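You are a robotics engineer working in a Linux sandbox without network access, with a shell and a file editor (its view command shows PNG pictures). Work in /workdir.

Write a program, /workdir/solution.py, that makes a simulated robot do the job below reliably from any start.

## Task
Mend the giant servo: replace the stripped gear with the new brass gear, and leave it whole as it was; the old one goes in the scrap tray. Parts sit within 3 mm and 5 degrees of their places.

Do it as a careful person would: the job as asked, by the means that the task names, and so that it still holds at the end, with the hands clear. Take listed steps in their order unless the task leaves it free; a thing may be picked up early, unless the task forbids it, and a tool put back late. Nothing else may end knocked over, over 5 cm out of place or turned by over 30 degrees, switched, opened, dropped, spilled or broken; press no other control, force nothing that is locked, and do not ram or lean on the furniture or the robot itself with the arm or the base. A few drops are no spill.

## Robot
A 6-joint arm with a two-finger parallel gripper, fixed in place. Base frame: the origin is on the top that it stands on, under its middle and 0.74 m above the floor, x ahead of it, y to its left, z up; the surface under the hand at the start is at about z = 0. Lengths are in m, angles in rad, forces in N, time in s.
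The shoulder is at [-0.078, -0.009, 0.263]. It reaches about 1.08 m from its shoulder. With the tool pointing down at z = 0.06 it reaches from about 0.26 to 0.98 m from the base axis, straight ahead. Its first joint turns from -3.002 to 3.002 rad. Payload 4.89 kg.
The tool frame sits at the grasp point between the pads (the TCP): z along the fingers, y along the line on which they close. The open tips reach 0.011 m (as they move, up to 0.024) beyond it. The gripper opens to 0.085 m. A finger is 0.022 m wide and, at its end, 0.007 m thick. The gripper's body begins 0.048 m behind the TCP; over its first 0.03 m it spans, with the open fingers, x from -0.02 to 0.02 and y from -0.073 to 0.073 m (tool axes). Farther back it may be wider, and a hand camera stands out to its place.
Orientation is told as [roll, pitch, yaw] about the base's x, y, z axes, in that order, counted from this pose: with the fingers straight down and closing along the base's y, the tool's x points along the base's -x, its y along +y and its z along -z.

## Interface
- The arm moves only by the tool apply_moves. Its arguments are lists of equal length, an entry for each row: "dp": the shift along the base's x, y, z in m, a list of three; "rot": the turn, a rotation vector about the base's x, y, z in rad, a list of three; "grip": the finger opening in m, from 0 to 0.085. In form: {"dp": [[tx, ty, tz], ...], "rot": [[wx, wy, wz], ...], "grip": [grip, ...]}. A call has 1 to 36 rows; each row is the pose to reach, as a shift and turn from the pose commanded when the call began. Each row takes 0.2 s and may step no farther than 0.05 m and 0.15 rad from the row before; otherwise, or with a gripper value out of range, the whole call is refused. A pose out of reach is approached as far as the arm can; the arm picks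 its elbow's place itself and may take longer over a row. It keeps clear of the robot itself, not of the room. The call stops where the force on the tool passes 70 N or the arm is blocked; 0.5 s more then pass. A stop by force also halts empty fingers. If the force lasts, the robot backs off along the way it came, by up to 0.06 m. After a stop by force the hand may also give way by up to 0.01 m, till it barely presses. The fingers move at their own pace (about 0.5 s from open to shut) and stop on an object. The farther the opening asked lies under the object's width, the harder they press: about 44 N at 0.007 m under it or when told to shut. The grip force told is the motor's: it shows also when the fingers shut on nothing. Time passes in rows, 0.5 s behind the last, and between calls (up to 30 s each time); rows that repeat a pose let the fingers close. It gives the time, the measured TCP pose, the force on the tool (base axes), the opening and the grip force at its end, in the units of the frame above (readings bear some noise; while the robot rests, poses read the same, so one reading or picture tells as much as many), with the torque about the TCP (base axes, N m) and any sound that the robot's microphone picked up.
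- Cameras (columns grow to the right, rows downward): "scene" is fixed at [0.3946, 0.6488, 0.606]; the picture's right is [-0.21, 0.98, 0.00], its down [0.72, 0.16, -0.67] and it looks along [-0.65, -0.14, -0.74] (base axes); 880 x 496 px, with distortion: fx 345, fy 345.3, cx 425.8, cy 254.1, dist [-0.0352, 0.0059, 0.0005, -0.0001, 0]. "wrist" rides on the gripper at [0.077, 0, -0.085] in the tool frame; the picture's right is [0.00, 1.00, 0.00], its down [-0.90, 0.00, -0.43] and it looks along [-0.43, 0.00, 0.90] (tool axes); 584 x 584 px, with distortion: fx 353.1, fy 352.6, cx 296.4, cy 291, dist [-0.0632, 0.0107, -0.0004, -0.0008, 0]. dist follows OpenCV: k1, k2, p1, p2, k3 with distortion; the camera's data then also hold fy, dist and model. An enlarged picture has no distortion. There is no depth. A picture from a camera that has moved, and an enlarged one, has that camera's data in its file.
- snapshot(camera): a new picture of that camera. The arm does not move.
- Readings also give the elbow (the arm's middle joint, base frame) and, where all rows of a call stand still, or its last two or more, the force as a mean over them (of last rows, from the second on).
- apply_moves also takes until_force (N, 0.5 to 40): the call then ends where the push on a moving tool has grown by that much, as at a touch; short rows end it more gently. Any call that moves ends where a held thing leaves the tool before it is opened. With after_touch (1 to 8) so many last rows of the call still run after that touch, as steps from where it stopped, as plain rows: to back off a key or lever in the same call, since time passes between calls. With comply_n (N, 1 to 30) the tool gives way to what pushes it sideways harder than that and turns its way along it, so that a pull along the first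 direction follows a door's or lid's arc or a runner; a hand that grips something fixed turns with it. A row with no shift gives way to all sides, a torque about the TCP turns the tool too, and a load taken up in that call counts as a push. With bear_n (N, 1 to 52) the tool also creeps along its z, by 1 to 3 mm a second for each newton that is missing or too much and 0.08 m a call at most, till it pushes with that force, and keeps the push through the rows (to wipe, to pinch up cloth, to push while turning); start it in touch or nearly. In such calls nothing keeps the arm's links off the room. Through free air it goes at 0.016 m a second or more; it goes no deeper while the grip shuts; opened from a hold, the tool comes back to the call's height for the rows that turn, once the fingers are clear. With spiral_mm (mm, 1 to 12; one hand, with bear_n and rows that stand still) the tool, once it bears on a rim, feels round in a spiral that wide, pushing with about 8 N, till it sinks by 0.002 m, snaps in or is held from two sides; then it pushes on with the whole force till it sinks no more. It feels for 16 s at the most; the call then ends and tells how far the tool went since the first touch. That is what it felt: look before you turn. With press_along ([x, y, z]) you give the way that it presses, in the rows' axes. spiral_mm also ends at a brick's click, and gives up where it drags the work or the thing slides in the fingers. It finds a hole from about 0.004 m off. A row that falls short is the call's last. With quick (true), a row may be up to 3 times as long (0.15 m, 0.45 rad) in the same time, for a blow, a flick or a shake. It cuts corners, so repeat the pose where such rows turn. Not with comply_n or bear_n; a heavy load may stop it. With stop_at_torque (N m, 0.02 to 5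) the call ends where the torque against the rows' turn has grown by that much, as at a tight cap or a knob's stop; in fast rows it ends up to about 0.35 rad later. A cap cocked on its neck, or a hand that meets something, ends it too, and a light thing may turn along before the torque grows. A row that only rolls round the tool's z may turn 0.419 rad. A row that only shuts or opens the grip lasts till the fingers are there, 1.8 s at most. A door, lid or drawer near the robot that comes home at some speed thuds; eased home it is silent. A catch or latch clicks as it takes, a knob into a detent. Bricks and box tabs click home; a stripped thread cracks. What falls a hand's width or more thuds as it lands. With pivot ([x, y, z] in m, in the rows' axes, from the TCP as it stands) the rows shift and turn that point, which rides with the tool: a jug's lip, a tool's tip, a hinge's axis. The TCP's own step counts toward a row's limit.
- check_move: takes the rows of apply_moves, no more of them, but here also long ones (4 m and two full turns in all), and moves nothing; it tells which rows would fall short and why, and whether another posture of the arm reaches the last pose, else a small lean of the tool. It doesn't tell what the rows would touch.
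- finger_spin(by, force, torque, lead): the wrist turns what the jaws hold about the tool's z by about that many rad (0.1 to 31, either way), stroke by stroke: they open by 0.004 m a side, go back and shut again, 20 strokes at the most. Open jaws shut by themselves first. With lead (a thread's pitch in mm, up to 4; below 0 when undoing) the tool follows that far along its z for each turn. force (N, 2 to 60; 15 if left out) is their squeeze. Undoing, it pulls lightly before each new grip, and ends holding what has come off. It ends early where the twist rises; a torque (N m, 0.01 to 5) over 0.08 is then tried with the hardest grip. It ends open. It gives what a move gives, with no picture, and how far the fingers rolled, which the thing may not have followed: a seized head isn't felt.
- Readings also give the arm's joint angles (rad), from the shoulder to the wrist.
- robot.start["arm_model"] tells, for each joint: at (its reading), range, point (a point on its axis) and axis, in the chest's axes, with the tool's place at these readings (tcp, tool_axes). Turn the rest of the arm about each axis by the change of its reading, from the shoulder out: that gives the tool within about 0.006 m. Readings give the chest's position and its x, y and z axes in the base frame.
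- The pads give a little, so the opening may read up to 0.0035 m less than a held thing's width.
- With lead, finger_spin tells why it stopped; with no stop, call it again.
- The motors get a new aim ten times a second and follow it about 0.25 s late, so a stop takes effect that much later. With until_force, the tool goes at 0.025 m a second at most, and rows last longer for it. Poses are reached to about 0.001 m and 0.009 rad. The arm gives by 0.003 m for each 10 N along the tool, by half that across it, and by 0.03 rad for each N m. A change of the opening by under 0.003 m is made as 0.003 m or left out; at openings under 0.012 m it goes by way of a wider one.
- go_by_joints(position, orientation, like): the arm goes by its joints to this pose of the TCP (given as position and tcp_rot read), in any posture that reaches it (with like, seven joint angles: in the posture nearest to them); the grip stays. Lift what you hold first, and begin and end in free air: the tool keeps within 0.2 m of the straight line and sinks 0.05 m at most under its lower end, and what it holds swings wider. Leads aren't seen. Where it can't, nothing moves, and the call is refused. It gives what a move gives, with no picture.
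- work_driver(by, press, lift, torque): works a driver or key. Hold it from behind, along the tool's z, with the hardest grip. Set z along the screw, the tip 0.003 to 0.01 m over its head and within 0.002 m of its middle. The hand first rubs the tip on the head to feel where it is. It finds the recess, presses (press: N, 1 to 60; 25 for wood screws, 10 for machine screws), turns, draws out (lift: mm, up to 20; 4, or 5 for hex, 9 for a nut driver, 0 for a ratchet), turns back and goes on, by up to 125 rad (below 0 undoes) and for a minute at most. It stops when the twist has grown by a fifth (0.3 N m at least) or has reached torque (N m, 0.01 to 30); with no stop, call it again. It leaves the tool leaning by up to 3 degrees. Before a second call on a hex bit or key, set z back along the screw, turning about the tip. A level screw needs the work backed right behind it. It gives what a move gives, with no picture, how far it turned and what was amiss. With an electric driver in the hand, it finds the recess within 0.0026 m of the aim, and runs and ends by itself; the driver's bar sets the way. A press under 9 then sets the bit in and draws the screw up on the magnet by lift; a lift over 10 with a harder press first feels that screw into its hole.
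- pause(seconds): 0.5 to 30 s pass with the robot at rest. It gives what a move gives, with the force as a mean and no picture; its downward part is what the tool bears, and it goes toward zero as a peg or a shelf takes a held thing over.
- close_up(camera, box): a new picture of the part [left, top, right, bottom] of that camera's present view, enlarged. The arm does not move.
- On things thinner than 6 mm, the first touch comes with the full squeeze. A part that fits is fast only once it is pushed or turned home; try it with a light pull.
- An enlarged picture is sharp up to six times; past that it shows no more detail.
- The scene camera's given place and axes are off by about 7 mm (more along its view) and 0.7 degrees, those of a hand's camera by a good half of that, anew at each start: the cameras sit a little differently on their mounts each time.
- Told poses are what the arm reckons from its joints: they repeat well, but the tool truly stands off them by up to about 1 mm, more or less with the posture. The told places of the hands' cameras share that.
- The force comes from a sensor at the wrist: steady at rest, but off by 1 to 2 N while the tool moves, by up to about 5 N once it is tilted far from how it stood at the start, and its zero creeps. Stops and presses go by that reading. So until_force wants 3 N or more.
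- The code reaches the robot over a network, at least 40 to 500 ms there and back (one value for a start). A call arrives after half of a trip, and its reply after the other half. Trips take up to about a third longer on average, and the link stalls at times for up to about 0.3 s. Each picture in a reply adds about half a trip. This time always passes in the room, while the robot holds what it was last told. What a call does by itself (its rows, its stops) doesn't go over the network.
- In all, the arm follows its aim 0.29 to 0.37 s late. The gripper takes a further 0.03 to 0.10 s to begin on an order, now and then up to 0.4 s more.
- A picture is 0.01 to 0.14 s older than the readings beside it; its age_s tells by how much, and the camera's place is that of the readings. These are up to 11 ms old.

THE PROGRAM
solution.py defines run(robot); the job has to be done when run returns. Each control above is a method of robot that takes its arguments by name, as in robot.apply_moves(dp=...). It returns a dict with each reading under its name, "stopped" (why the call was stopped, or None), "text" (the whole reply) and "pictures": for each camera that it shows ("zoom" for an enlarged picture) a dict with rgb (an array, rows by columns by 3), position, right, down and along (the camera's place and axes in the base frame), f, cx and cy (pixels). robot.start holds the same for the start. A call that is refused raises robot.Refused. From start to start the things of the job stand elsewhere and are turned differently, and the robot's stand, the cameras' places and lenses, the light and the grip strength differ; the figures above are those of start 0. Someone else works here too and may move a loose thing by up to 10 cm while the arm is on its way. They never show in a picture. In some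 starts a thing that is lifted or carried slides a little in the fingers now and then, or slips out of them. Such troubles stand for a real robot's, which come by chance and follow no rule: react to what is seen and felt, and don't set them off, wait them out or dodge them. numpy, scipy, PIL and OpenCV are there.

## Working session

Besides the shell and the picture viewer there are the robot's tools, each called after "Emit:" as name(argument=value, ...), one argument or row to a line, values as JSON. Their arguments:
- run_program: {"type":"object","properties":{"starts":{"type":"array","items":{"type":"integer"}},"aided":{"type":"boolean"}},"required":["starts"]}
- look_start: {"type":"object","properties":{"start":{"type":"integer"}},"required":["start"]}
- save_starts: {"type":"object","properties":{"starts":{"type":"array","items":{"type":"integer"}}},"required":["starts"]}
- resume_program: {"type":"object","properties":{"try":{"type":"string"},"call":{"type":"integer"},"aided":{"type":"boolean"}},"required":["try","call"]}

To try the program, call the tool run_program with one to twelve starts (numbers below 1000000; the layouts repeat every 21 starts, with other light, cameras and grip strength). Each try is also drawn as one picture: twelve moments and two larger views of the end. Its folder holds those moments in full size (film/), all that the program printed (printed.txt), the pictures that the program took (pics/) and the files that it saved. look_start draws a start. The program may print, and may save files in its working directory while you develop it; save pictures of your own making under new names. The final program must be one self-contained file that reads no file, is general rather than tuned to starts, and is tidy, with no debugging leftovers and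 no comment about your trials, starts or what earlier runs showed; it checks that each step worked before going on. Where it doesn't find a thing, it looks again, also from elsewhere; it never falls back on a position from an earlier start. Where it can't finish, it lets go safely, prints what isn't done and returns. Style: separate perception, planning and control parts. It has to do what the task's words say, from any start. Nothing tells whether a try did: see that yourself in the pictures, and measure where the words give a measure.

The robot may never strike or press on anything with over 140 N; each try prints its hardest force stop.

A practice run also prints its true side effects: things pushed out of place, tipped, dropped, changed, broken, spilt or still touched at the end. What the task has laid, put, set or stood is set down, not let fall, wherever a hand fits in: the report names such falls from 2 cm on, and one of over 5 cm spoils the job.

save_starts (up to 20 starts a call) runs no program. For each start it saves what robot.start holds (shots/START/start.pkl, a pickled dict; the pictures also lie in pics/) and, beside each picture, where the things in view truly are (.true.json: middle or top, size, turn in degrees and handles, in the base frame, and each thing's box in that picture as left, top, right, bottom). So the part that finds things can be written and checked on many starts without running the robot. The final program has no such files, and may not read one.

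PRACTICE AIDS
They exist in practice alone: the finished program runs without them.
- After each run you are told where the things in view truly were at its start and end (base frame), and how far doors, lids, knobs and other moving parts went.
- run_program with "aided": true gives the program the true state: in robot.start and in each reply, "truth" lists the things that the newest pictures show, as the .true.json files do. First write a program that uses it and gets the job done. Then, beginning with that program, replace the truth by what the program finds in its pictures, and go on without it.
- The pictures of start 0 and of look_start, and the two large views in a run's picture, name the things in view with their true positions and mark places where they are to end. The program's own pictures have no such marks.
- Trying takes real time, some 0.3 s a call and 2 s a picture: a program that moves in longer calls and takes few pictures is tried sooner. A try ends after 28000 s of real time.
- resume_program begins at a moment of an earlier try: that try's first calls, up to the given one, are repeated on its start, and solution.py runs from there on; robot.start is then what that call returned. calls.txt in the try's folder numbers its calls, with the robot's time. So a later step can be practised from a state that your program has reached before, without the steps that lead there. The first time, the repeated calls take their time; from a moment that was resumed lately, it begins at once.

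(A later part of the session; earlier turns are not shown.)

```bash
cd /workdir/dev; cat src/6_plan.py src/7_control.py
```

```text
# ======================================================================= Planning

DOWN = np.diag([-1.0, 1.0, -1.0])
CARRY_HEIGHT = 0.135      # of the TCP over the table; a held part then clears the servo
SURVEY_HEIGHT = 0.33
FINGER_WIDTH = 0.022


class Trouble(Exception):
    """A step did not work out."""


class Stuck(Trouble):
    """A step did not work out, and trying it again would not help."""


def tool_axes(yaw, pitch=0.0):
    """The tool's axes with the fingers down, pitched about the line on which they close."""
    return turn_z(yaw) @ turn((0, pitch, 0)) @ DOWN


def tool_yaw(tool):
    return Pose(R=tool.R @ DOWN).yaw


class Kinematics:
    """The arm's joints, in the posture that it starts in."""
    MARGIN = 0.2

    def __init__(self, start):
        model = start["arm_model"]
        chest = Pose(start["chest position"], np.array(start["chest axes"]).T)
        limits = np.array(model["range"])
        moving = limits[:, 1] > limits[:, 0]
        self.low, self.high = (limits[moving] + (self.MARGIN, -self.MARGIN)).T
        self.at = np.array(model["at"])[moving]
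        self.points, self.axes = chest(model["point"])[moving], unit(np.array(model["axis"])[moving] @ chest.R.T)
        self.home = chest @ Pose(model["tcp"], Rotation.from_matrix(np.array(model["tool_axes"]).T).as_matrix())

    def _forward(self, angles):
        frame, points, axes = Pose(), [], []
        for point, axis, R in zip(self.points, self.axes, turn(self.axes * (angles - self.at)[:, None])):
            points.append(frame(point))
            axes.append(frame.R @ axis)
            frame = frame @ Pose(point - R @ point, R)
        tool = frame @ self.home
        return tool, np.c_[np.cross(axes, tool.p - points), 0.3 * np.array(axes)].T

    def outward(self, point):
        return unit((point - self.points[0]) * (1, 1, 0))

    def solve(self, goal):
        """The joint angles that put the tool at a goal, or None if it is out of reach."""
        a, b = self.outward(self.home.p), self.outward(goal.p)
        swing = np.arctan2(np.cross(a, b)[2], a @ b)
        angles = self.at.copy()
        angles[0] += swing * self.axes[0, 2]
        angles[-1] += wrap(tool_yaw(goal) - tool_yaw(self.home) - swing) * self.axes[-1, 2]
        for _ in range(20):
            tool, jacobian = self._forward(angles)
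            error = np.r_[goal.p - tool.p, 0.3 * turn_vector(goal.R @ tool.R.T)]
            if np.linalg.norm(error) < 1e-4:
                angles[[0, -1]] = wrap(angles[[0, -1]])
                return angles if ((angles >= self.low) & (angles <= self.high)).all() else None
            step = np.linalg.solve(jacobian.T @ jacobian + 1e-5 * np.eye(len(angles)), jacobian.T @ error)
            angles += step / max(1.0, np.abs(step).max() / 0.5)
            angles[1:-1] = np.clip(angles[1:-1], self.low[1:-1], self.high[1:-1])
        return None

    def reaches(self, *goals):
        return all(self.solve(goal) is not None for goal in goals)

    def way(self, start, goal, step, swing=0.13):
        """Poses along the straight line to a goal, turning the way round that the wrist can."""
        spin = wrap(tool_yaw(goal) - tool_yaw(start))
        ends = (self.solve(start), self.solve(goal)) if abs(spin) > 0.2 else (None,)
        if all(end is not None for end in ends):
            by_joints = (ends[1] - ends[0])[[0, -1]] @ self.axes[[0, -1], 2]
            spin = by_joints + wrap(spin - by_joints)
        rest = turn_vector((turn_z(spin) @ start.R).T @ goal.R)
        count = int(max(np.linalg.norm(goal.p - start.p) / step, (abs(spin) + np.linalg.norm(rest)) / swing)) + 1
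        return [Pose(start.p + share * (goal.p - start.p), turn_z(share * spin) @ start.R @ turn(share * rest))
                for share in np.arange(1, count + 1) / count]

    def leanings(self, point):
        """Turns that lean the tool ever farther away from the base, which gains reach."""
        return [turn(np.cross(self.outward(point), UP) * angle * DEG) for angle in range(0, 41, 5)]

    def view(self, point, height, yaw, pitch=0.0):
        """A reachable pose at a height over a point, with the fingers pointing at it."""
        for lean in self.leanings(point):
            R = lean @ tool_axes(yaw, pitch)
            tool = Pose(point + R[:, 2] * height / R[2, 2], R)
            if self.reaches(tool):
                return tool
        return None


class Planner:
    """Chooses poses of the tool. A load is (part, its pose in the tool frame), or None."""

    def __init__(self, kinematics, bench, heading):
        self.kinematics, self.bench, self.heading = kinematics, bench, heading

    def clearance(self, tool, gap, load=None, but=None):
        """How far the hand and its load stay from everything but the table and the given part."""
        points = [hand_shape(round(gap, 3)).surface, WRIST.surface]
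        if load:
            points.append(load[1](load[0].shape.surface))
        points = tool(np.vstack(points))
        gaps = [self.bench.map.clearance(points)]
        low = points[points[:, 2] < self.bench.table + 0.11]
        if len(low):
            gaps += [shape.distance(pose.inverse()(low)).min() for shape, pose in self.bench.bodies(but)]
        return min(gaps)

    def carrying(self, tool):
        return Pose((*tool.p[:2], max(tool.p[2], self.bench.table + CARRY_HEIGHT)), tool.R)

    def route(self, start, goal, gap, load):
        """The poses over a start and over a goal between which the hand passes clear of everything."""
        for height in np.arange(CARRY_HEIGHT, SURVEY_HEIGHT + 0.01, 0.04):
            ends = [pose.raised(max(0.0, self.bench.table + height - pose.p[2])) for pose in (start, goal)]
            way = self.kinematics.way(*ends, step=0.03, swing=0.3)
            least = min(0.01, self.clearance(start, gap, load), self.clearance(goal, gap, load)) - 0.002
            if all(self.clearance(tool, gap, load) > max(least, 0.0) for tool in way[:-1]):
                break
        return ends

    def view(self, point, height, gap, load=None, yaw=None):
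        """A pose over a point of the table, no lower than a height, from which the camera sees it."""
        point = np.array([*point[:2], self.bench.table])
        for higher in (0.0, 0.05, 0.1, 0.2):
            for offset in (0, 0.5, -0.5, 1.0, -1.0, 1.5, -1.5):
                tool = self.kinematics.view(point, height + higher, (self.heading if yaw is None else yaw) + offset)
                if tool is not None and self.clearance(tool, gap, load) > 0.01:
                    return tool
        raise Trouble("no free pose to look from")

    @staticmethod
    def grip(part, place, yaw, pitch=0.0):
        """The tool's pose for holding an upright part by its band."""
        R, band = tool_axes(yaw, pitch), np.mean(part.band)
        to_tips = (band - part.tips - FINGER_WIDTH / 2 * abs(np.sin(pitch))) / np.cos(pitch)
        return Pose(place((0, 0, band)) + R[:, 2] * (to_tips - tip_reach(part.width)), R)

    def square(self, part, place):
        """The yaw at which to hold a part so that it goes into the servo with the hand's usual heading."""
        return self.heading + (0.0 if part.round else wrap(place.yaw - self.bench.servo.yaw))

    def choose_grip(self, part):
        """The yaw and pitch of the plainest grip on a part that the arm reaches and that has room."""
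        place = self.bench.places[part]
        square = self.square(part, place)
        if self.bench.seated(part):
            return square, 0.0
        offsets = np.arange(-180, 180, 10 if part.round else 180) * DEG
        options = sorted((0.002 * abs(offset) + 0.03 * abs(pitch) + 0.006 * (pitch != 0), square + offset, pitch)
                         for offset in offsets for pitch in np.array([0, 7, -7, 14, -14, 21, -21, 28, -28]) * DEG)
        best, best_cost = None, np.inf
        for cost, yaw, pitch in options:
            if cost >= best_cost:
                break
            tool = self.grip(part, place, yaw, pitch)
            room = self.clearance(tool, part.opening, but=part)
            cost += 3 * max(0.0, 0.004 - room)
            if room > -0.003 and cost < best_cost and self.kinematics.reaches(tool, self.carrying(tool)):
                best, best_cost = (yaw, pitch), cost
        if best is None:
            raise Trouble(f"no way to grip the {part.name}")
        return best

    def standing(self, load, point, yaw):
        """The tool's pose, near a yaw, that stands its load upright at a point."""
        return Pose(point, (Pose(R=tool_axes(yaw)) @ load[1]).upright().R) @ load[1].inverse()

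    def fits(self, load, spot, tool):
        """Whether a part can be stood at a spot with the tool's pose and be taken from there again."""
        part, place = load[0], tool @ load[1]
        again = self.grip(part, place, self.square(part, place))
        return (self.bench.map.room[self.bench.map.cells(spot)] > part.radius + 0.012
                and self.clearance(tool, part.opening, load) > 0.008
                and self.clearance(again, part.opening) > 0.008
                and self.kinematics.reaches(tool, self.carrying(tool), again.shifted(
                    0.02 * self.kinematics.outward(spot))))

    def choose_spot(self, load):
        """A roomy spot of bare table near the servo, and the tool's pose that stands the load there."""
        part, table_map = load[0], self.bench.map
        spots, room = table_map.points[::5, ::5].reshape(-1, 3), table_map.room[::5, ::5].ravel()
        for shape, pose in self.bench.bodies():
            room = np.minimum(room, shape.distance(pose.inverse()(spots + UP * 0.004)))
        away = np.linalg.norm(spots - self.bench.servo.p, axis=1)
        cost = away + 3 * np.maximum(0.0, part.radius + 0.04 - room) + 0.3 * (
            (spots - self.bench.servo.p) @ self.kinematics.outward(self.bench.servo.p))
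        usable = np.flatnonzero((room > part.radius + 0.012) & (away < 0.26))
        for index in usable[np.argsort(cost[usable])][:150]:
            for offset in (0, 0.8, -0.8, 1.6, -1.6):
                tool = self.standing(load, spots[index], self.heading + offset)
                if self.fits(load, spots[index], tool):
                    return spots[index], tool
        raise Trouble(f"no free spot for the {part.name}")

    def into_tray(self, load):
        """The tool's pose that sets its load on the tray's floor, leaning no more than the reach demands."""
        part, tray = load[0], self.bench.tray
        spots = sorted(((x, y, 0.004) for x in (0, -0.014, 0.014, -0.027, 0.027) for y in (0, -0.012, 0.012)),
                       key=lambda spot: np.hypot(*spot[:2]))
        for lean in self.kinematics.leanings(tray.p):
            for spot in tray(spots):
                for offset in (0, 0.5, -0.5, 1.0, -1.0, 1.6, -1.6):
                    place = Pose(spot, lean @ (self.standing(load, spot, self.heading + offset) @ load[1]).R)
                    tool = place.raised(spot[2] - place(part.shape.surface)[:, 2].min()) @ load[1].inverse()
                    if not self.kinematics.reaches(tool, self.carrying(tool)):
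                        break
                    if self.clearance(tool.raised(0.004), part.opening, load) > 0.003:
                        return tool
        raise Trouble("no way into the tray")

    def into_seat(self, load):
        """The tool's pose that puts its load in its seat, or None if it is held too far askew for that."""
        part, held = load
        seat = self.bench.seats[part]
        yaw = (Pose(R=tool_axes(self.heading)) @ held).yaw
        tool = Pose(seat.p, turn_z(yaw + wrap(seat.yaw - yaw, part.period))) @ held.inverse()
        askew = np.linalg.norm(turn_vector(tool.R @ tool_axes(self.heading).T)) > 6 * DEG + part.period % np.pi / 2
        leans = Pose(R=tool.R @ DOWN).tilt > 6 * DEG
        return None if askew or leans or not self.kinematics.reaches(tool) else tool
# ======================================================================= Control

WIDEST = 0.085


class Dropped(Trouble):
    """The held part has left the fingers."""

    def __init__(self, part, point):
        super().__init__(f"the {part.name} slipped out of the fingers")
        self.part, self.point = part, point


class Arm:
    """Moves the tool to poses in the base frame and keeps track of what it holds."""

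    def __init__(self, robot):
        self.robot, self.reading = robot, robot.start
        self.kinematics = Kinematics(robot.start)
        self.lean = np.eye(3)
        self.opening = min(self.gap, WIDEST)
        self.load = None
        self.sounds = ""
        self._aim = self.told

    @property
    def told(self):
        return Pose(self.reading["position"], Rotation.from_euler("xyz", self.reading["tcp_rot"]).as_matrix() @ DOWN)

    @property
    def pose(self):
        """The measured pose, with the error of the tool's tilt taken out."""
        return self.told.leaned(self.lean)

    @property
    def aim(self):
        return self._aim.leaned(self.lean)

    @property
    def gap(self):
        return self.reading["finger_gap"]

    @property
    def force(self):
        return np.array(self.reading["force"])

    def _send(self, poses, **options):
        start = self._aim
        self.reading = self.robot.apply_moves(
            dp=[(pose.p - start.p).tolist() for pose in poses],
            rot=[turn_vector(pose.R @ start.R.T).tolist() for pose in poses],
            grip=[self.opening] * len(poses), **options)
        self._aim = poses[-1]
        self.sounds += "".join(line for line in self.reading["text"].splitlines() if line.startswith("heard"))
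        stop, told = self.reading["stopped"] or "", self.told
        touched = "as was asked" in stop
        if touched:
            along = unit(poses[-1].p - start.p)
            nearest = min(poses, key=lambda pose: np.linalg.norm(pose.p - told.p))
            self._aim = Pose(start.p + along * ((told.p - start.p) @ along), nearest.R)
        error = self._aim.inverse() @ told
        astray = np.linalg.norm(error.p) > 0.015 or np.linalg.norm(turn_vector(error.R)) > 0.06
        if astray or (stop and not touched) or "spiral_mm" in options:
            self._aim = told
        self._check_load()
        if (astray or stop) and not touched and "spiral_mm" not in options:
            raise Trouble(f"the arm did not get there ({stop or 'out of reach'})")
        return touched

    def _check_load(self):
        if self.load and (self.gap < self.load[0].width - 0.004 or "left the tool" in (self.reading["stopped"] or "")):
            part, self.load = self.load[0], None
            raise Dropped(part, self.told.p)

    def move(self, *goals, step=0.04, touch=None, rest=0):
        """Goes through the goals in straight lines, or until a touch of so many N; tells if there was one."""
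        poses = [self._aim]
        for goal in goals:
            goal = goal.leaned(self.lean.T)
            if np.linalg.norm(goal.p - poses[-1].p) + np.linalg.norm(goal.R - poses[-1].R) > 1e-5:
                poses += self.kinematics.way(poses[-1], goal, step)
        poses = poses[1:] + poses[-1:] * rest
        options = {"until_force": touch} if touch else {}
        return any(self._send(poses[first:first + 22], **options) for first in range(0, len(poses), 22))

    def settle(self, goal):
        """Goes to a nearby goal and takes out what the measured pose is still off by."""
        self.move(goal, step=0.004, rest=2)
        error = self.pose.p - goal.p
        if np.linalg.norm(error) > 0.25 * MM:
            self._aim = self._aim.shifted(error)
            self.move(goal, rest=2)

    def lower(self, goal, touch, beyond=0.003):
        """Sinks gently to a little under a goal; tells how far over it there was a touch, or None."""
        if self.aim.p[2] > goal.p[2] + 0.012 and self.move(goal.raised(0.006), step=0.005, touch=touch + 2):
            return self.pose.p[2] - goal.p[2]
        return self.pose.p[2] - goal.p[2] if self.move(goal.raised(-beyond), step=0.002, touch=touch) else None

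    def feel_for_hole(self):
        self._send([self._aim] * 10, bear_n=6, spiral_mm=3)

    def ease_off(self, free):
        """Comes up until the tool bears no more than the force that it read when it was free."""
        for _ in range(4):
            excess = (self.force - free)[2]
            if excess < 3:
                break
            self.move(self.aim.raised(0.0003 * excess), step=0.002, rest=1)

        self.opening = float(np.clip(opening, 0, WIDEST))
        self._send([self._aim])

    def release(self, opening):
        self.load = None
        self.set_grip(opening)

    def wait(self, seconds):
        self.reading = self.robot.pause(seconds=seconds)
        self._check_load()


class Eye:
    """The hand camera."""

    def __init__(self, robot, arm):
        self.robot, self.arm = robot, arm
        self.lens = View(robot.start["pictures"]["wrist"])
        self.mount = arm.told.inverse() @ self.lens.pose

    def place(self, view):
        """Gives a view its pose from the tool's, and the hand as what covers it."""
        view.tool = self.arm.pose
        view.pose = view.tool @ self.mount
        view.covers = [(hand_shape(round(self.arm.gap, 4)), view.tool)]
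        return view

    def wide(self):
        view = self.place(View(self.robot.snapshot(camera="wrist")["pictures"]["wrist"]))
        if self.arm.load:
            view.covers.append((self.arm.load[0].shape, view.tool @ self.arm.load[1]))
        return view

    def close(self, point, radius):
        """An enlarged view of what lies within a radius of a point."""
        camera = self.arm.pose @ self.mount
        half = np.clip(self.lens.f * radius / max(camera.inverse()(point)[2], 0.05), 49, self.lens.size.min() / 2 - 1)
        middle = np.clip(self.lens.project(point, camera), half, self.lens.size - 1 - half)
        box = [int(side) for side in (*(middle - half), *(middle + half))]
        return self.place(View(self.robot.close_up(camera="wrist", box=box)["pictures"]["zoom"]))
```

```bash
cd /workdir/dev; cat src/8_job.py; cat harness.py; cat lg.sh
```

```text
# ======================================================================= Job

OVER_EVERYTHING = 0.38
SURE = 0.42               # the share of a part's edges that has to be met
ATTEMPTS = 7


class Lookout:
    """Takes the hand to where it can see, and keeps the picture of the bench up to date."""

    def __init__(self, robot, arm):
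        self.robot, self.arm, self.eye = robot, arm, Eye(robot, arm)
        self.bench = self.planner = None
        self.last_seen = {}

    def servo_hints(self):
        """Rough poses of what may be the servo: from the fixed camera first, then from looking round."""
        def ranked(view):
            found = [find_servo(view, spot) for spot in colour_spots(view, "teal", 0.04, 0.0005, 0.01)[:10]]
            return [pose for met, pose in sorted(found, key=lambda item: -item[0])[:2] if met > 0.3]

        post = self.arm.aim
        yield from ranked(View(self.robot.start["pictures"]["scene"]))
        for angle in np.array([0, 60, 120, 180, -120, -60]) * DEG:
            tool = Pose(post.p, tool_axes(tool_yaw(post) + angle, -0.45))
            if self.arm.kinematics.reaches(tool):
                self.arm.move(tool, rest=1)
                yield from ranked(self.eye.wide())

    def find_servo(self):
        """Finds the servo, calibrates the hand camera on it and maps the table round it."""
        self.arm.move(self.arm.aim.raised(max(0.0, OVER_EVERYTHING - self.arm.aim.p[2])))
        self.arm.set_grip(WIDEST)
        for hint in self.servo_hints():
            point = hint.p * (1, 1, 0)
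            tools = [self.arm.kinematics.view(point, SURVEY_HEIGHT, hint.yaw + flip) for flip in (0, np.pi)]
            if not any(tools):
                continue
            self.arm.move(tools[0] or tools[1], rest=1)
            wide = self.eye.wide()
            spots = colour_spots(wide, "teal", 0.04, 0.001, 0.008)
            for spot in sorted(spots, key=lambda spot: np.linalg.norm(spot - point))[:5]:
                met, servo = find_servo(self.eye.close(spot, 0.16), spot)
                if met > 0.6 and self.calibrate(servo, wide):
                    return
        raise Trouble("the servo is not to be seen")

    def calibrate(self, servo, wide):
        kinematics = self.arm.kinematics
        flipped = not kinematics.reaches(Pose(servo((0, 0, 0.1)), tool_axes(servo.yaw)))
        heading = servo.yaw + np.pi * flipped
        self.adopt(servo, heading, wide)
        views, middle = [], servo((0, 0, 0.05))
        for offset, pitch in ((-1.2, 0), (1.2, 0), (0, -0.35), (0, 0.35), (0, 0)):
            tool = kinematics.view(middle, 0.105, heading + offset, pitch)
            if tool is not None and self.planner.clearance(tool, self.arm.gap) > 0.01:
                self.travel(tool)
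                views.append(self.eye.close(middle, 0.075))
        if len(views) < 2:
            return False
        mount, lean, found, met = calibrate(views, servo, self.eye.mount)
        if met < 0.6:
            return False
        self.eye.mount, self.arm.lean = mount, lean
        wide.pose = wide.tool.leaned(lean) @ mount
        self.adopt(found, heading + wrap(found.yaw - servo.yaw), wide)
        return True

    def adopt(self, servo, heading, wide):
        self.bench = Bench(servo)
        self.planner = Planner(self.arm.kinematics, self.bench, heading)
        self.read_table(wide)

    def travel(self, goal):
        """Goes up, across and, watching the force, down to a goal."""
        up, over = self.planner.route(self.arm.aim, goal, self.arm.gap, self.arm.load)
        self.arm.move(up, over, rest=2)
        if over.p[2] > goal.p[2] and self.arm.move(goal, step=0.005, touch=8, rest=1):
            raise Trouble("something is in the hand's way")

    def read_table(self, view):
        """Updates the map from a wide view; tells whether the tray showed in it."""
        others = [body for body in self.bench.bodies() if body[0] is not TRAY]
        fit, tray = find_tray(view, self.bench.table, others)
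        if fit > 0.75:
            self.bench.tray = tray
        self.bench.map.update(view, self.bench.bodies())
        return fit > 0.75

    def survey(self, point, height=CARRY_HEIGHT, yaw=None):
        """Looks at the table round a point; returns the view and whether the tray showed in it."""
        self.travel(self.planner.view(point, height, self.arm.gap, self.arm.load, yaw))
        view = self.eye.wide()
        return view, self.read_table(view)

    def sight(self, part, guess, radius):
        """Looks closely for a part within a radius of a guess, and notes its place if it is there."""
        view = self.eye.close(part.middle(guess), 1.3 * part.radius + radius)
        met, pose = find_resting(view, part, guess, radius, self.bench.bodies(but=part))
        if met > SURE:
            self.bench.places[part] = pose
        return met > SURE

    def search_spots(self, part, view, around):
        """Where a missing part may stand, the likeliest first."""
        area = np.pi * part.radius ** 2
        likely = self.bench.map.things(0.4 * area, 5 * area)
        if part.colour:
            likely += colour_spots(view, part.colour, self.bench.table + part.height / 2, 0.1 * area, 2 * area)
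        steps = np.arange(-2, 3) * 0.08
        tiles = [around + (x, y, 0) for x in steps for y in steps]
        tiles = [tile for tile in tiles if self.bench.map.room[self.bench.map.cells(tile)] < 0.05]
        looked = []
        for spots in (likely, tiles):
            for spot in sorted(spots, key=lambda spot: np.linalg.norm(spot - around)):
                spot = np.array([*spot[:2], self.bench.table])
                fresh = all(np.linalg.norm(spot - other) > 0.025 for other in looked)
                if fresh and np.linalg.norm(spot - around) < 0.3 and view.contains(view.project(spot), 10):
                    looked.append(spot)
                    yield spot

    def search(self, part):
        """Looks for a part that is not where it was, from one side after another."""
        if part in self.bench.places:
            self.last_seen[part] = self.bench.places.pop(part).p
        around = np.array([*self.last_seen.get(part, self.bench.servo.p)[:2], self.bench.table])
        seat = self.bench.seats[part]
        for offset in (0, 1.3, -1.3):
            view, _ = self.survey(around, SURVEY_HEIGHT, self.planner.heading + offset)
            near_seat = part in self.last_seen and np.linalg.norm((seat.p - around)[:2]) < 0.05
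            if ((near_seat and self.sight(part, seat, 0.006))
                    or any(self.sight(part, Pose(spot), 0.045) for spot in self.search_spots(part, view, around))):
                self.bench.map.update(view, self.bench.bodies())
                return
        raise Stuck(f"the {part.name} is not to be seen")

    def hover(self, part, grip):
        """The tool's pose over a grip, with the fingertips clear of the part."""
        return grip.raised(max(part.height + 0.016, 0.036 * self.bench.on_table(part)) - part.tips)

    def locate(self, part):
        """Measures a part from just over it, with the fingers open; returns the tool's pose for gripping it."""
        for _ in range(4):
            if part not in self.bench.places:
                self.search(part)
            if not self.bench.seated(part):
                view, _ = self.survey(self.bench.places[part].p)
                if not self.sight(part, self.bench.places[part], 0.02):
                    self.search(part)
                    continue
                self.bench.map.update(view, self.bench.bodies())
            expected = self.bench.places[part]
            yaw, pitch = self.planner.choose_grip(part)
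            self.arm.opening = part.opening
            self.travel(self.hover(part, self.planner.grip(part, expected, yaw, pitch)))
            if not self.sight(part, expected, 0.008):
                self.search(part)
                continue
            place = self.bench.places[part]
            turned = 0.0 if part.round else wrap(place.yaw - expected.yaw)
            if np.linalg.norm(place.p - expected.p) < 0.004 and abs(turned) < 5 * DEG:
                return self.planner.grip(part, place, yaw + turned, pitch)
        raise Trouble(f"the {part.name} does not stay where it was seen")

    def locate_tray(self):
        around = (self.bench.tray or self.bench.servo).p
        for height, offset in ((CARRY_HEIGHT + 0.02, 0), (0.25, 0), (SURVEY_HEIGHT, 1.3), (SURVEY_HEIGHT, -1.3)):
            if self.survey(around, height, self.planner.heading + offset)[1]:
                return
        raise Trouble("the scrap tray is not to be seen")

    def measure_load(self):
        """Measures how the held part sits in the fingers; tells whether it could."""
        part, held = self.arm.load
        view = self.eye.close(part.middle(self.arm.pose @ held), 1.3 * part.radius + 0.009)
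        met, held = find_held(view, part, held)
        if met > 0.8 * SURE:
            self.arm.load = part, held
        return met > 0.8 * SURE


class Job:
    def __init__(self, robot):
        self.arm = Arm(robot)
        self.look = Lookout(robot, self.arm)
        self.steps = [
            ("take off the horn disc", lambda: self.remove(HORN)),
            ("take off the gear cover", lambda: self.remove(COVER)),
            ("take out the output gear", lambda: self.remove(OUTPUT_GEAR)),
            ("put the stripped gear in the scrap tray", self.scrap),
            ("fit the brass gear", lambda: self.install(NEW_GEAR)),
            ("put back the output gear", lambda: self.install(OUTPUT_GEAR)),
            ("put back the gear cover", lambda: self.install(COVER)),
            ("put back the horn disc", lambda: self.install(HORN)),
            ("see that the stripped gear is still in the tray", self.check_tray)]
        self.untouched = {HORN, OUTPUT_GEAR, OLD_GEAR}

    @property
    def bench(self):
        return self.look.bench

    @property
    def planner(self):
        return self.look.planner

    def note_turn(self, part):
        """Keeps how a part was turned in its seat, so that it or its spare goes back the same way."""
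        if part in self.untouched and self.bench.seated(part):
            self.untouched.remove(part)
            seat = Pose(self.bench.seats[part].p, turn_z(self.bench.places[part].yaw))
            self.bench.seats[NEW_GEAR if part is OLD_GEAR else part] = seat

    def pick(self, part, grip):
        self.note_turn(part)
        self.arm.move(Pose((*grip.p[:2], self.arm.aim.p[2]), grip.R), step=0.004, rest=1)
        early = self.arm.lower(grip, touch=4, beyond=0.0)
        if early is not None:
            if early > 0.002:
                raise Trouble(f"the fingers met something over the {part.name}")
            self.arm.move(self.arm.aim.raised(0.0007), rest=1)
        self.arm.set_grip(part.width - 0.012)
        if abs(self.arm.gap - part.width) > 0.0025:
            self.arm.set_grip(part.opening)
            raise Trouble(f"the fingers missed the {part.name}")
        seated = self.bench.seated(part)
        held = self.arm.pose.inverse() @ self.bench.places.pop(part)
        self.arm.load = part, held.shifted((0, -held((0, 0, np.mean(part.band)))[1], 0))
        start = self.arm.aim
        if (self.arm.move(start.raised(0.008), step=0.002, touch=30)
                or seated and self.arm.move(start.raised(part.engages + 0.005), step=0.005, touch=20)):
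            self.let_go()
            raise Trouble(f"the {part.name} does not come free")

    def let_go(self):
        part, held = self.arm.load
        self.bench.places[part] = self.arm.pose @ held
        self.arm.release(part.opening)

    def confirm(self, part, place):
        """Backs the open hand away from a part just let go, and sees that it stands at a place."""
        self.arm.move(self.look.hover(part, self.arm.aim), step=0.01, rest=2)
        if not self.look.sight(part, place, 0.008):
            self.look.last_seen[part] = self.bench.places.pop(part).p
            raise Trouble(f"the {part.name} does not stand where it was put")

    def set_down(self, tool):
        self.arm.move(Pose((*tool.p[:2], self.arm.aim.p[2]), tool.R), step=0.004, rest=1)
        height = self.arm.lower(tool, touch=3, beyond=0.005)
        if height is None or height > 0.005:
            raise Trouble(f"the {self.arm.load[0].name} did not touch down where it should")
        self.let_go()

    def set_aside(self):
        """Stands the held part on a free spot of the table."""
        part = self.arm.load[0]
        ahead = turn_z(self.planner.heading) @ (part.radius + 0.02, 0, 0)
        for _ in range(4):
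            spot, tool = self.planner.choose_spot(self.arm.load)
            self.look.survey(spot + ahead)
            if self.planner.fits(self.arm.load, spot, tool):
                break
        else:
            raise Trouble(f"no spot stays free for the {part.name}")
        self.look.travel(tool.raised(0.035))
        self.look.measure_load()
        self.set_down(self.planner.standing(self.arm.load, spot, tool_yaw(tool)))
        self.confirm(part, self.bench.places[part].upright())

    def remove(self, part):
        if not self.arm.load:
            grip = self.look.locate(part)
            if self.bench.on_table(part):
                return
            self.pick(part, grip)
        self.set_aside()

    def scrap(self):
        if not self.arm.load:
            self.pick(OLD_GEAR, self.look.locate(OLD_GEAR))
        for _ in range(4):
            before = self.bench.tray
            self.look.locate_tray()
            if before and np.linalg.norm(before.p - self.bench.tray.p) < 0.01:
                break
        self.look.measure_load()
        tool = self.planner.into_tray(self.arm.load)
        self.look.travel(tool.raised(0.03))
        self.set_down(tool)
        if not self.seen_in_tray():
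            raise Trouble("the stripped gear is not in the tray")

    def seen_in_tray(self):
        self.look.locate_tray()
        if self.look.sight(OLD_GEAR, self.bench.tray.raised(0.004), 0.045):
            return self.bench.in_tray(OLD_GEAR)
        return False

    def check_tray(self):
        if self.arm.load or not self.seen_in_tray():
            self.scrap()

    def install(self, part):
        if not self.arm.load:
            grip = self.look.locate(part)
            if self.bench.seated(part) and not part.push:
                return
            self.pick(part, grip)
        free = self.insert(part)
        if part.push:
            self.press_home(part, free)
        self.arm.ease_off(free)
        self.let_go()
        self.confirm(part, self.bench.seats[part])
        if not self.bench.seated(part):
            raise Trouble(f"the {part.name} does not sit in its place")

    def seat_pose(self):
        tool = self.planner.into_seat(self.arm.load)
        if tool is None:
            name = self.arm.load[0].name
            self.set_aside()
            raise Trouble(f"the {name} needs a squarer grip")
        return tool

    def height_over_seat(self):
        part, held = self.arm.load
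        return (self.arm.pose @ held).p[2] - self.bench.seats[part].p[2]

    def insert(self, part):
        """Slides the held part down into its seat; returns the force that the tool read while free."""
        over = part.engages + 0.004
        self.look.travel(self.seat_pose().raised(over + 0.002))
        self.look.measure_load()
        tool = self.seat_pose()
        self.arm.settle(tool.raised(over))
        free, self.arm.sounds = self.arm.force, ""
        self.arm.lower(tool, touch=4)
        if self.height_over_seat() > 0.002:
            self.look.measure_load()
        if self.height_over_seat() > 0.002:
            self.arm.feel_for_hole()
            self.arm.ease_off(free)
            self.arm.lower(self.arm.aim.raised(-self.height_over_seat()), touch=4)
        if self.height_over_seat() > 0.002:
            raise Trouble(f"the {part.name} did not go into its place")
        return free

    def press_home(self, part, free):
        for force in (part.push, part.push + 8):
            if "snap" not in self.arm.sounds:
                self.arm.move(self.arm.aim.raised(-0.015), step=0.002, touch=force)
                self.arm.ease_off(free)
        if "snap" not in self.arm.sounds:
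            raise Trouble(f"the {part.name} did not snap home")

    def back_off(self, trouble):
        """Takes the hand up after a trouble, and notes where a dropped part went."""
        try:
            if isinstance(trouble, Dropped):
                self.look.last_seen[trouble.part] = trouble.point
                self.arm.set_grip(trouble.part.opening)
                self.arm.wait(1.5)
            self.arm.move(self.planner.carrying(self.arm.aim), step=0.005, touch=30)
        except Dropped as dropped:
            self.back_off(dropped)

    def persist(self, step):
        for attempt in range(1, ATTEMPTS + 1):
            try:
                return step()
            except Trouble as trouble:
                self.back_off(trouble)
                if attempt == ATTEMPTS or isinstance(trouble, Stuck):
                    raise
                print(f"Trying again, since {trouble}.")

    def withdraw(self):
        """Sets down whatever is still held and takes the hand up."""
        if self.arm.load:
            try:
                self.set_aside()
            except Trouble:
                if self.arm.load:
                    self.arm.move(self.arm.aim.raised(self.bench.table - self.arm.aim.p[2]), step=0.004, touch=3)
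                    self.let_go()
        if self.bench:
            self.arm.move(self.planner.carrying(self.arm.aim), step=0.02)
            self.arm.move(self.planner.view(self.bench.servo.p, 0.22, self.arm.gap))

    def run(self):
        left = list(self.steps)
        try:
            self.look.find_servo()
            while left:
                self.persist(left[0][1])
                left.pop(0)
        except (Trouble, self.arm.robot.Refused) as trouble:
            print(f"Stopped, since {trouble}. Not done: {'; '.join(name for name, _ in left)}.")
        try:
            self.withdraw()
        except (Trouble, self.arm.robot.Refused) as trouble:
            print(f"The hand is not clear, since {trouble}.")
        if not left:
            print("The servo is mended and the stripped gear is in the scrap tray.")


def run(robot):
    Job(robot).run()
import pickle as _pk, time as _time, traceback as _tb
np.set_printoptions(precision=2, suppress=True, linewidth=200)
_LOG=open('log.txt','w'); _T={}; _N=[0]; _S={}
_TN={'horn disc':'horn disc','gear cover':'gear cover','output gear':'output gear','stripped gear':'stripped gear','brass gear':'new brass gear'}
def _log(*a):
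    print('%6.1f'%_S.get('t',0),*a,file=_LOG); _LOG.flush()
class _Rob:
    def __init__(s,r): s._r=r; s.start=r.start; s.Refused=r.Refused; s._upd(r.start)
    def _upd(s,r):
        if 'time_s' in r: _S['t']=r['time_s']
        for t in r.get('truth',[]):
            if 'centre' not in t: continue
            o=_T.get(t['name']); job=_S.get('job'); held=job and job.arm.load and _TN[job.arm.load[0].name]
            if o and t['name'] not in (held,'rover wheel','rover motor') and np.linalg.norm(np.array(o['centre'])-t['centre'])>0.004: _log('TRUTHMOVED',t['name'],o['centre'],o['yaw'],'->',t['centre'],t['yaw'],t['tilt'])
            _T[t['name']]=t
    def __getattr__(s,n):
        f=getattr(s._r,n)
        def g(**k):
            r=f(**k); s._upd(r)
            if n=='apply_moves':
                extra=[l for l in r['text'].split('\n') if l.startswith(('heard','stopped')) or 'spiral_mm' in k and not ':' in l[:22]]
                _log('   mv',len(k['dp']),np.array(k['dp'][-1])*1e3,{a:b for a,b in k.items() if a not in('dp','rot','grip')},'p',r['position'],'F',r['force'],'gap',r['finger_gap'],[e[:70] for e in extra])
            if n in('snapshot','close_up'):
                _N[0]+=1; _S['pic']=r
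            return r
        return g
def _true(part):
    t=_T.get(_TN[part.name])
    if t: return np.array(t['centre']),t
    return None,None
def _err(part,pose):
    c,t=_true(part); job=_S['job']
    if c is None: return ''
    if 'off' not in _S: return ''
    e=job.bench.servo.R.T@(part.middle(pose)-c-_S['off'])*1e3
    return 'err %s yaw %.1f tilt %.1f/%s'%(e,wrap(pose.yaw/DEG-t['yaw'],part.period/DEG),pose.tilt/DEG,t['tilt'])
def _save(tag,view,items,**extra):
    im=np.ascontiguousarray(view.rgb[:,:,::-1].astype(np.uint8))
    job=_S['job']
    if _S.get('pkl'): _pk.dump(dict(jpg=cv2.imencode('.png',im)[1],f=view.f,centre=view.centre,pose=(view.pose.p,view.pose.R),tool=(view.tool.p,view.tool.R),gap=job.arm.gap,truth=dict(_T),servo=(job.bench.servo.p,job.bench.servo.R) if job.bench else None,**extra),open('%03d_%s.pkl'%(_N[0],tag),'wb'))
    for shape,pose in items:
        for p in outline(view,shape,pose)[1]: cv2.circle(im,tuple(np.rint(p*16).astype(int)),12,(255,0,255),-1,cv2.LINE_AA,4)
    cv2.imwrite('%03d_%s.jpg'%(_N[0],tag),im)
def _wrap(name,after):
    f=globals()[name]
    def g(*a,**k):
        t0=_time.process_time(); r=f(*a,**k); after(r,_time.process_time()-t0,*a,**k); return r
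    globals()[name]=g
def _a(r,dt,view,part,guess,radius,covers):
    _log('rest',_N[0],part.name,'met %.2f'%r[0],'r',radius,'shift',(r[1].p-guess.p)*1e3,_err(part,r[1]),'%.1fs'%dt); _save('rest',view,[(part.shape,r[1])],part=part.name,guess=(guess.p,guess.R),radius=radius)
_wrap('find_resting',_a)
def _a(r,dt,view,part,held):
    d=held.inverse()@r[1]
    _log('held',_N[0],part.name,'met %.2f'%r[0],'shift',(r[1].p-held.p)*1e3,'turn %.1f tilt %.1f'%(wrap(d.yaw,part.period)/DEG,d.tilt/DEG),_err(part,view.tool@r[1]),'%.1fs'%dt); _save('held',view,[(part.shape,view.tool@r[1])],part=part.name,held=(held.p,held.R))
_wrap('find_held',_a)
def _a(r,dt,views,servo,mount):
    if 'gear cover' in _T: _S['off']=r[2]((0,0,0.063))-_T['gear cover']['centre']
    _log('cal',len(views),'met %.2f'%r[3],'mount',(mount.inverse()@r[0]).p*1e3,'lean',turn_vector(r[1])/DEG,'servo',r[2].p*1e3,'%.1f'%(r[2].yaw/DEG),'off',_S.get('off',np.zeros(3))*1e3)
_wrap('calibrate',_a)
_wrap('find_servo',lambda r,dt,view,spot:_log('servo met %.2f'%r[0],r[1].p*1e3,'%.0f'%(r[1].yaw/DEG)))
_wrap('find_tray',lambda r,dt,*a:_log('tray fit %.2f'%r[0],r[1] and (r[1].p-_T.get('scrap tray',{}).get('centre',0))*1e3,'%.1fs'%dt))
_mu=TableMap.update
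def _u(self,view,known):
    _mu(self,view,known)
    o=sample(view.rgb,view.project(self.points))[:,:,::-1].astype(np.uint8).copy()
    if self.depth is not None:
        o[self.depth>0]=o[self.depth>0]*0.6+(0,0,100); o[self.explained]=o[self.explained]*0.6+(100,0,0)
    cv2.imwrite('%03d_map.jpg'%_N[0],o); _save('wide',view,[])
TableMap.update=_u
def _trace(cls,name,show=None):
    f=getattr(cls,name)
    def g(self,*a,**k):
        t0=_time.process_time()
        if not show: _log('>',name,*[x.name for x in a if isinstance(x,Part)])
        r=f(self,*a,**k)
        if show: _log('=',name,show(self,r),'%.1fs'%(_time.process_time()-t0))
        return r
    setattr(cls,name,g)
for _n in ('pick','set_aside','scrap','insert','press_home','confirm','check_tray'): _trace(Job,_n)
for _n in ('locate','search','locate_tray'): _trace(Lookout,_n)
_trace(Planner,'choose_grip',lambda s,r:(round(wrap(r[0]-s.heading)/DEG),round(r[1]/DEG)))
_trace(Planner,'choose_spot',lambda s,r:(s.bench.servo.inverse()(r[0])*1e3,round(wrap(tool_yaw(r[1])-s.heading)/DEG)))
_trace(Planner,'into_tray',lambda s,r:(s.bench.tray.inverse()(r.p)*1e3,round(wrap(tool_yaw(r)-s.heading)/DEG),round(Pose(R=r.R@DOWN).tilt/DEG)))
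_trace(Planner,'route',lambda s,r:'%.0f %.0f'%((r[0].p[2]-s.bench.table)*1e3,(r[1].p[2]-s.bench.table)*1e3))
_trace(Job,'height_over_seat',lambda s,r:'%.1f lat %s'%(r*1e3,s.bench.servo.R.T@((s.arm.pose@s.arm.load[1]).p-s.bench.seats[s.arm.load[0]].p)*1e3))
_bo=Job.back_off
def _b(self,t):
    _log('TROUBLE',t,[(_T[n]['centre'],_T[n]['tilt']) for p,n in _TN.items() if p in str(t) and n in _T],self.arm.told.p*1e3); _bo(self,t)
Job.back_off=_b
def run(robot):
    rob=_Rob(robot); job=Job(rob); _S['job']=job; _S['pkl']=True
    try: job.run()
    except Exception: _tb.print_exc(file=_LOG); _LOG.flush(); print(_tb.format_exc()[-900:])
    print('t',_S['t'],'pics',_N[0],'cpu %.0f'%_time.process_time())
#!/bin/bash
grep -v -e '   mv' -e route -e 'servo met' -e 'tray fit' -e '> ' "$1/log.txt" | sed 's/  */ /g' | cut -c1-170
```

```bash
cd /workdir; grep -n -A22 '> insert' runs/010_start0/log.txt | cut -c1-220 | head -120; nproc
```

```text
175: 186.6 > insert brass gear
176- 186.6 = route 135 135 0.0s
177- 190.9    mv 17 [-54.08 -47.62  97.85] {} p [0.2572, 0.5262, 0.136] F [0.5, 0.5, 0.3] gap 0.0094 []
178- 193.1    mv 7 [  0.     0.   -27.48] {'until_force': 8} p [0.2572, 0.5252, 0.1079] F [0.2, 0.7, 0.6] gap 0.0094 []
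179- 193.1 held 31 brass gear met 0.78 shift [-0.18  0.03 -0.12] turn -5.4 tilt 0.3 err [ 0.87 -0.12 -1.37] yaw 0.0 tilt 0.4/0 0.4s
180- 195.2    mv 3 [ 0.21 -0.16 -2.12] {} p [0.2572, 0.5252, 0.1061] F [-0.3, 0.0, 0.1] gap 0.0094 []
181- 196.7    mv 3 [  0.   0. -12.] {'until_force': 6} p [0.2571, 0.5255, 0.0939] F [0.7, -0.1, 0.9] gap 0.0094 []
182- 198.6    mv 5 [ 0.  0. -9.] {'until_force': 4} p [0.2575, 0.5258, 0.0872] F [-0.2, -0.2, 1.9] gap 0.0094 ['stopped in row 5: the force on the tool changed by as much as was aske']
183- 198.6 = height_over_seat -0.7 lat [ 0.42 -0.18 -0.72] 0.0s
184- 198.6 = height_over_seat -0.7 lat [ 0.42 -0.18 -0.72] 0.0s
185- 198.6 = height_over_seat -0.7 lat [ 0.42 -0.18 -0.72] 0.0s
186- 199.9    mv 1 [0. 0. 0.] {} p [0.2575, 0.5258, 0.0871] F [-0.3, -0.4, 1.3] gap 0.0261 []
187- 199.9 > confirm brass gear
188- 201.7    mv 5 [ 0.  0. 23.] {} p [0.2575, 0.5255, 0.11] F [0.0, 0.3, 0.0] gap 0.0261 []
189- 201.7 rest 32 brass gear met 0.91 r 0.008 shift [ 0.26  0.17 -0.48] err [ 0.17 -0.28 -0.83] yaw -0.5 tilt 0.0/0 0.5s
190- 201.7 > locate output gear
191- 201.7 = route 135 135 0.0s
192- 204.7    mv 7 [ -90.15 -104.89   25.32] {} p [0.1673, 0.4208, 0.1356] F [0.6, 0.3, 0.3] gap 0.0261 []
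193- 204.7 tray fit 0.00 None 0.0s
194- 204.7 rest 34 output gear met 0.78 r 0.02 shift [ 0.1   0.13 -0.35] err [ 0.6   0.76 -0.59] yaw -0.4 tilt 0.0/0 0.7s
195- 204.7 = choose_grip (0, 0) 0.0s
196- 204.7 = route 135 135 0.0s
197- 207.7    mv 3 [0.1  0.12 0.  ] {} p [0.1674, 0.4208, 0.1356] F [0.7, 0.1, 0.0] gap 0.0413 []
--
206: 220.6 > insert output gear
207- 220.6 = route 135 135 0.0s
208- 223.2    mv 9 [ 89.77 122.95  95.58] {} p [0.2572, 0.5431, 0.1352] F [0.2, 0.1, 0.6] gap 0.0254 []
209- 225.9    mv 9 [  0.    0.  -36.7] {'until_force': 8} p [0.2573, 0.5431, 0.0986] F [0.1, 0.3, 0.2] gap 0.0254 []
210- 225.9 held 36 output gear met 0.60 shift [ 0.15 -0.21  0.1 ] turn -0.0 tilt 1.3 err [-0.16 -0.22 -0.58] yaw -0.3 tilt 1.2/1 0.5s
211- 228.1    mv 3 [ 0.45 -0.07 -1.9 ] {} p [0.2574, 0.5431, 0.0966] F [0.2, 0.2, 0.9] gap 0.0254 []
212- 229.6    mv 3 [0.14 0.04 0.33] {} p [0.2574, 0.5431, 0.0966] F [0.2, 0.4, 1.0] gap 0.0254 []
213- 230.8    mv 2 [ 0.  0. -7.] {'until_force': 6} p [0.2576, 0.5432, 0.0908] F [0.1, 0.5, 1.0] gap 0.0254 []
214- 232.7    mv 5 [ 0.  0. -9.] {'until_force': 4} p [0.2575, 0.5431, 0.0838] F [0.3, 0.5, 1.2] gap 0.0254 ['stopped in row 5: the force on the tool changed by as much as was aske']
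215- 232.7 = height_over_seat -0.1 lat [-0.08  0.06 -0.13] 0.0s
216- 232.7 = height_over_seat -0.1 lat [-0.08  0.06 -0.13] 0.0s
217- 232.7 = height_over_seat -0.1 lat [-0.08  0.06 -0.13] 0.0s
218- 233.9    mv 1 [0. 0. 0.] {} p [0.2575, 0.5431, 0.0837] F [0.7, 0.4, 0.7] gap 0.0417 []
219- 233.9 > confirm output gear
220- 236.0    mv 6 [ 0.  0. 38.] {} p [0.2583, 0.5431, 0.1215] F [0.2, -0.1, -0.5] gap 0.0417 []
221- 236.0 rest 37 output gear met 0.73 r 0.008 shift [-0.07  0.03 -0.27] err [ 0.02 -0.05 -0.52] yaw -0.3 tilt 0.0/0 0.6s
222- 236.0 > locate gear cover
223- 236.0 = route 135 135 0.0s
224- 239.4    mv 8 [ 129.41 -113.     13.72] {} p [0.3872, 0.4298, 0.1354] F [0.6, 0.3, 0.2] gap 0.0417 []
225- 239.4 tray fit 0.00 None 0.0s
226- 239.4 rest 39 gear cover met 0.88 r 0.02 shift [0.08 0.25 0.09] err [ 0.39 -0.02  0.46] yaw -0.4 tilt 0.1/0 0.4s
227- 239.4 = choose_grip (0, 0) 0.0s
228- 239.4 = route 135 135 0.0s
--
238: 254.8 > insert gear cover
239- 254.8 = route 135 135 0.0s
240- 257.4    mv 9 [-129.93   89.87   98.26] {} p [0.2571, 0.5198, 0.1351] F [0.9, 0.1, 0.5] gap 0.0378 []
241- 259.2    mv 5 [  0.     0.   -18.55] {'until_force': 8} p [0.2571, 0.5196, 0.1169] F [0.0, 0.3, 0.8] gap 0.0378 []
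242- 259.2 held 41 gear cover met 0.80 shift [0.09 0.01 0.07] turn -0.0 tilt 0.2 err [-0.37 -0.06  0.16] yaw -0.4 tilt 0.3/0 0.3s
243- 261.4    mv 3 [-0.05  0.03 -1.93] {} p [0.2577, 0.5198, 0.115] F [0.1, 0.8, 1.0] gap 0.0378 []
244- 262.8    mv 3 [-0.72  0.12  0.04] {} p [0.2564, 0.5196, 0.1153] F [0.8, 0.5, 0.7] gap 0.0378 []
245- 264.8    mv 6 [  0.   0. -28.] {'until_force': 6} p [0.2565, 0.5196, 0.0874] F [0.5, 0.4, 0.8] gap 0.0378 []
246- 266.5    mv 5 [ 0.  0. -9.] {'until_force': 4} p [0.2568, 0.5195, 0.0825] F [0.2, 0.8, 1.6] gap 0.0378 ['stopped in row 5: the force on the tool changed by as much as was aske']
247- 266.5 = height_over_seat 1.5 lat [-0.51  0.28  1.46] 0.0s
248- 266.5 = height_over_seat 1.5 lat [-0.51  0.28  1.46] 0.0s
249- 266.5 = height_over_seat 1.5 lat [-0.51  0.28  1.46] 0.0s
250- 266.5 > press_home gear cover
251- 268.9    mv 8 [  0.   0. -15.] {'until_force': 31} p [0.2573, 0.5196, 0.0812] F [-0.3, 0.3, 1.4] gap 0.0378 ['heard: snap', 'stopped in row 8: the force on the tool changed by as much as was aske']
252- 270.2    mv 1 [0. 0. 0.] {} p [0.2573, 0.5196, 0.0811] F [0.1, 0.2, 0.7] gap 0.0538 []
253- 270.2 > confirm gear cover
254- 272.2    mv 6 [ 0.   0.  32.6] {} p [0.2565, 0.5196, 0.1136] F [0.5, -0.1, 0.1] gap 0.0538 []
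255- 272.2 rest 42 gear cover met 0.85 r 0.008 shift [ 0.05 -0.27 -0.01] err [-0.25 -0.07  0.29] yaw -0.5 tilt 0.1/0 0.6s
256- 272.2 > locate horn disc
257- 272.2 = route 135 135 0.0s
258- 275.2    mv 6 [-109.71  -29.86   21.72] {} p [0.1467, 0.49, 0.1351] F [0.9, 0.1, 1.1] gap 0.0538 []
259- 275.2 tray fit 0.00 None 0.0s
260- 275.2 rest 44 horn disc met 0.90 r 0.02 shift [-0.04  0.46 -0.41] err [ 0.52  0.77 -1.09] yaw 0.2 tilt 0.2/0 0.1s
--
272: 290.2 > insert horn disc
273- 290.2 = route 135 135 0.0s
274- 292.9    mv 9 [109.9   53.43 101.98] {} p [0.2571, 0.5435, 0.1354] F [0.3, 0.0, 0.4] gap 0.032 []
275- 294.9    mv 6 [  0.     0.   -21.87] {'until_force': 8} p [0.2568, 0.5432, 0.1132] F [0.0, -0.1, 1.1] gap 0.032 []
276- 294.9 held 46 horn disc met 0.74 shift [-0.47  0.22 -0.35] turn 0.1 tilt 1.4 err [ 0.17  0.25 -0.51] yaw -0.9 tilt 1.3/1 0.1s
277- 296.8    mv 3 [-0.39 -0.42 -2.35] {} p [0.2565, 0.5436, 0.1112] F [0.4, 0.0, 1.7] gap 0.032 []
278- 298.2    mv 3 [ 0.25 -0.51  0.11] {} p [0.2571, 0.5425, 0.1111] F [0.6, -0.3, 1.2] gap 0.032 []
279- 300.4    mv 7 [  0.   0. -14.] {'until_force': 4} p [0.2574, 0.5426, 0.101] F [0.4, -0.2, 2.6] gap 0.032 ['stopped in row 7: the force on the tool changed by as much as was aske']
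280- 300.4 = height_over_seat 0.7 lat [-0.51 -0.54  0.69] 0.0s
281- 300.4 = height_over_seat 0.7 lat [-0.51 -0.54  0.69] 0.0s
282- 300.4 = height_over_seat 0.7 lat [-0.51 -0.54  0.69] 0.0s
283- 300.4 > press_home horn disc
284- 302.7    mv 8 [  0.   0. -15.] {'until_force': 22} p [0.2568, 0.5435, 0.0996] F [0.3, 0.6, 2.2] gap 0.032 ['heard: snap', 'stopped in row 8: the force on the tool changed by as much as was aske']
285- 303.9    mv 1 [0. 0. 0.] {} p [0.2571, 0.5424, 0.0995] F [0.1, 0.5, 0.7] gap 0.048 []
286- 303.9 > confirm horn disc
287- 305.8    mv 5 [ 0.   0.  25.1] {} p [0.257, 0.5426, 0.1242] F [-0.1, 0.4, 0.2] gap 0.048 []
288- 305.8 rest 47 horn disc met 0.74 r 0.008 shift [ 0.07 -0.22 -0.31] err [-0.22 -0.21 -0.71] yaw -1.0 tilt 0.1/0 0.2s
289- 305.8 > check_tray
290- 305.8 > locate_tray
291- 305.8 = route 135 155 0.0s
292- 308.7 TRUTHMOVED gear motor [0.28, 1.047, 0.01] -90.0 -> [0.22, 1.047, 0.01] -90.0 90
293- 308.7    mv 8 [ 12.81 161.39  30.82] {} p [0.269, 0.7039, 0.1555] F [0.8, 0.1, 0.6] gap 0.048 []
294- 308.7 TRUTHMOVED gear motor [0.22, 1.047, 0.01] -90.0 -> [0.28, 1.047, 0.01] -90.0 90
2
```

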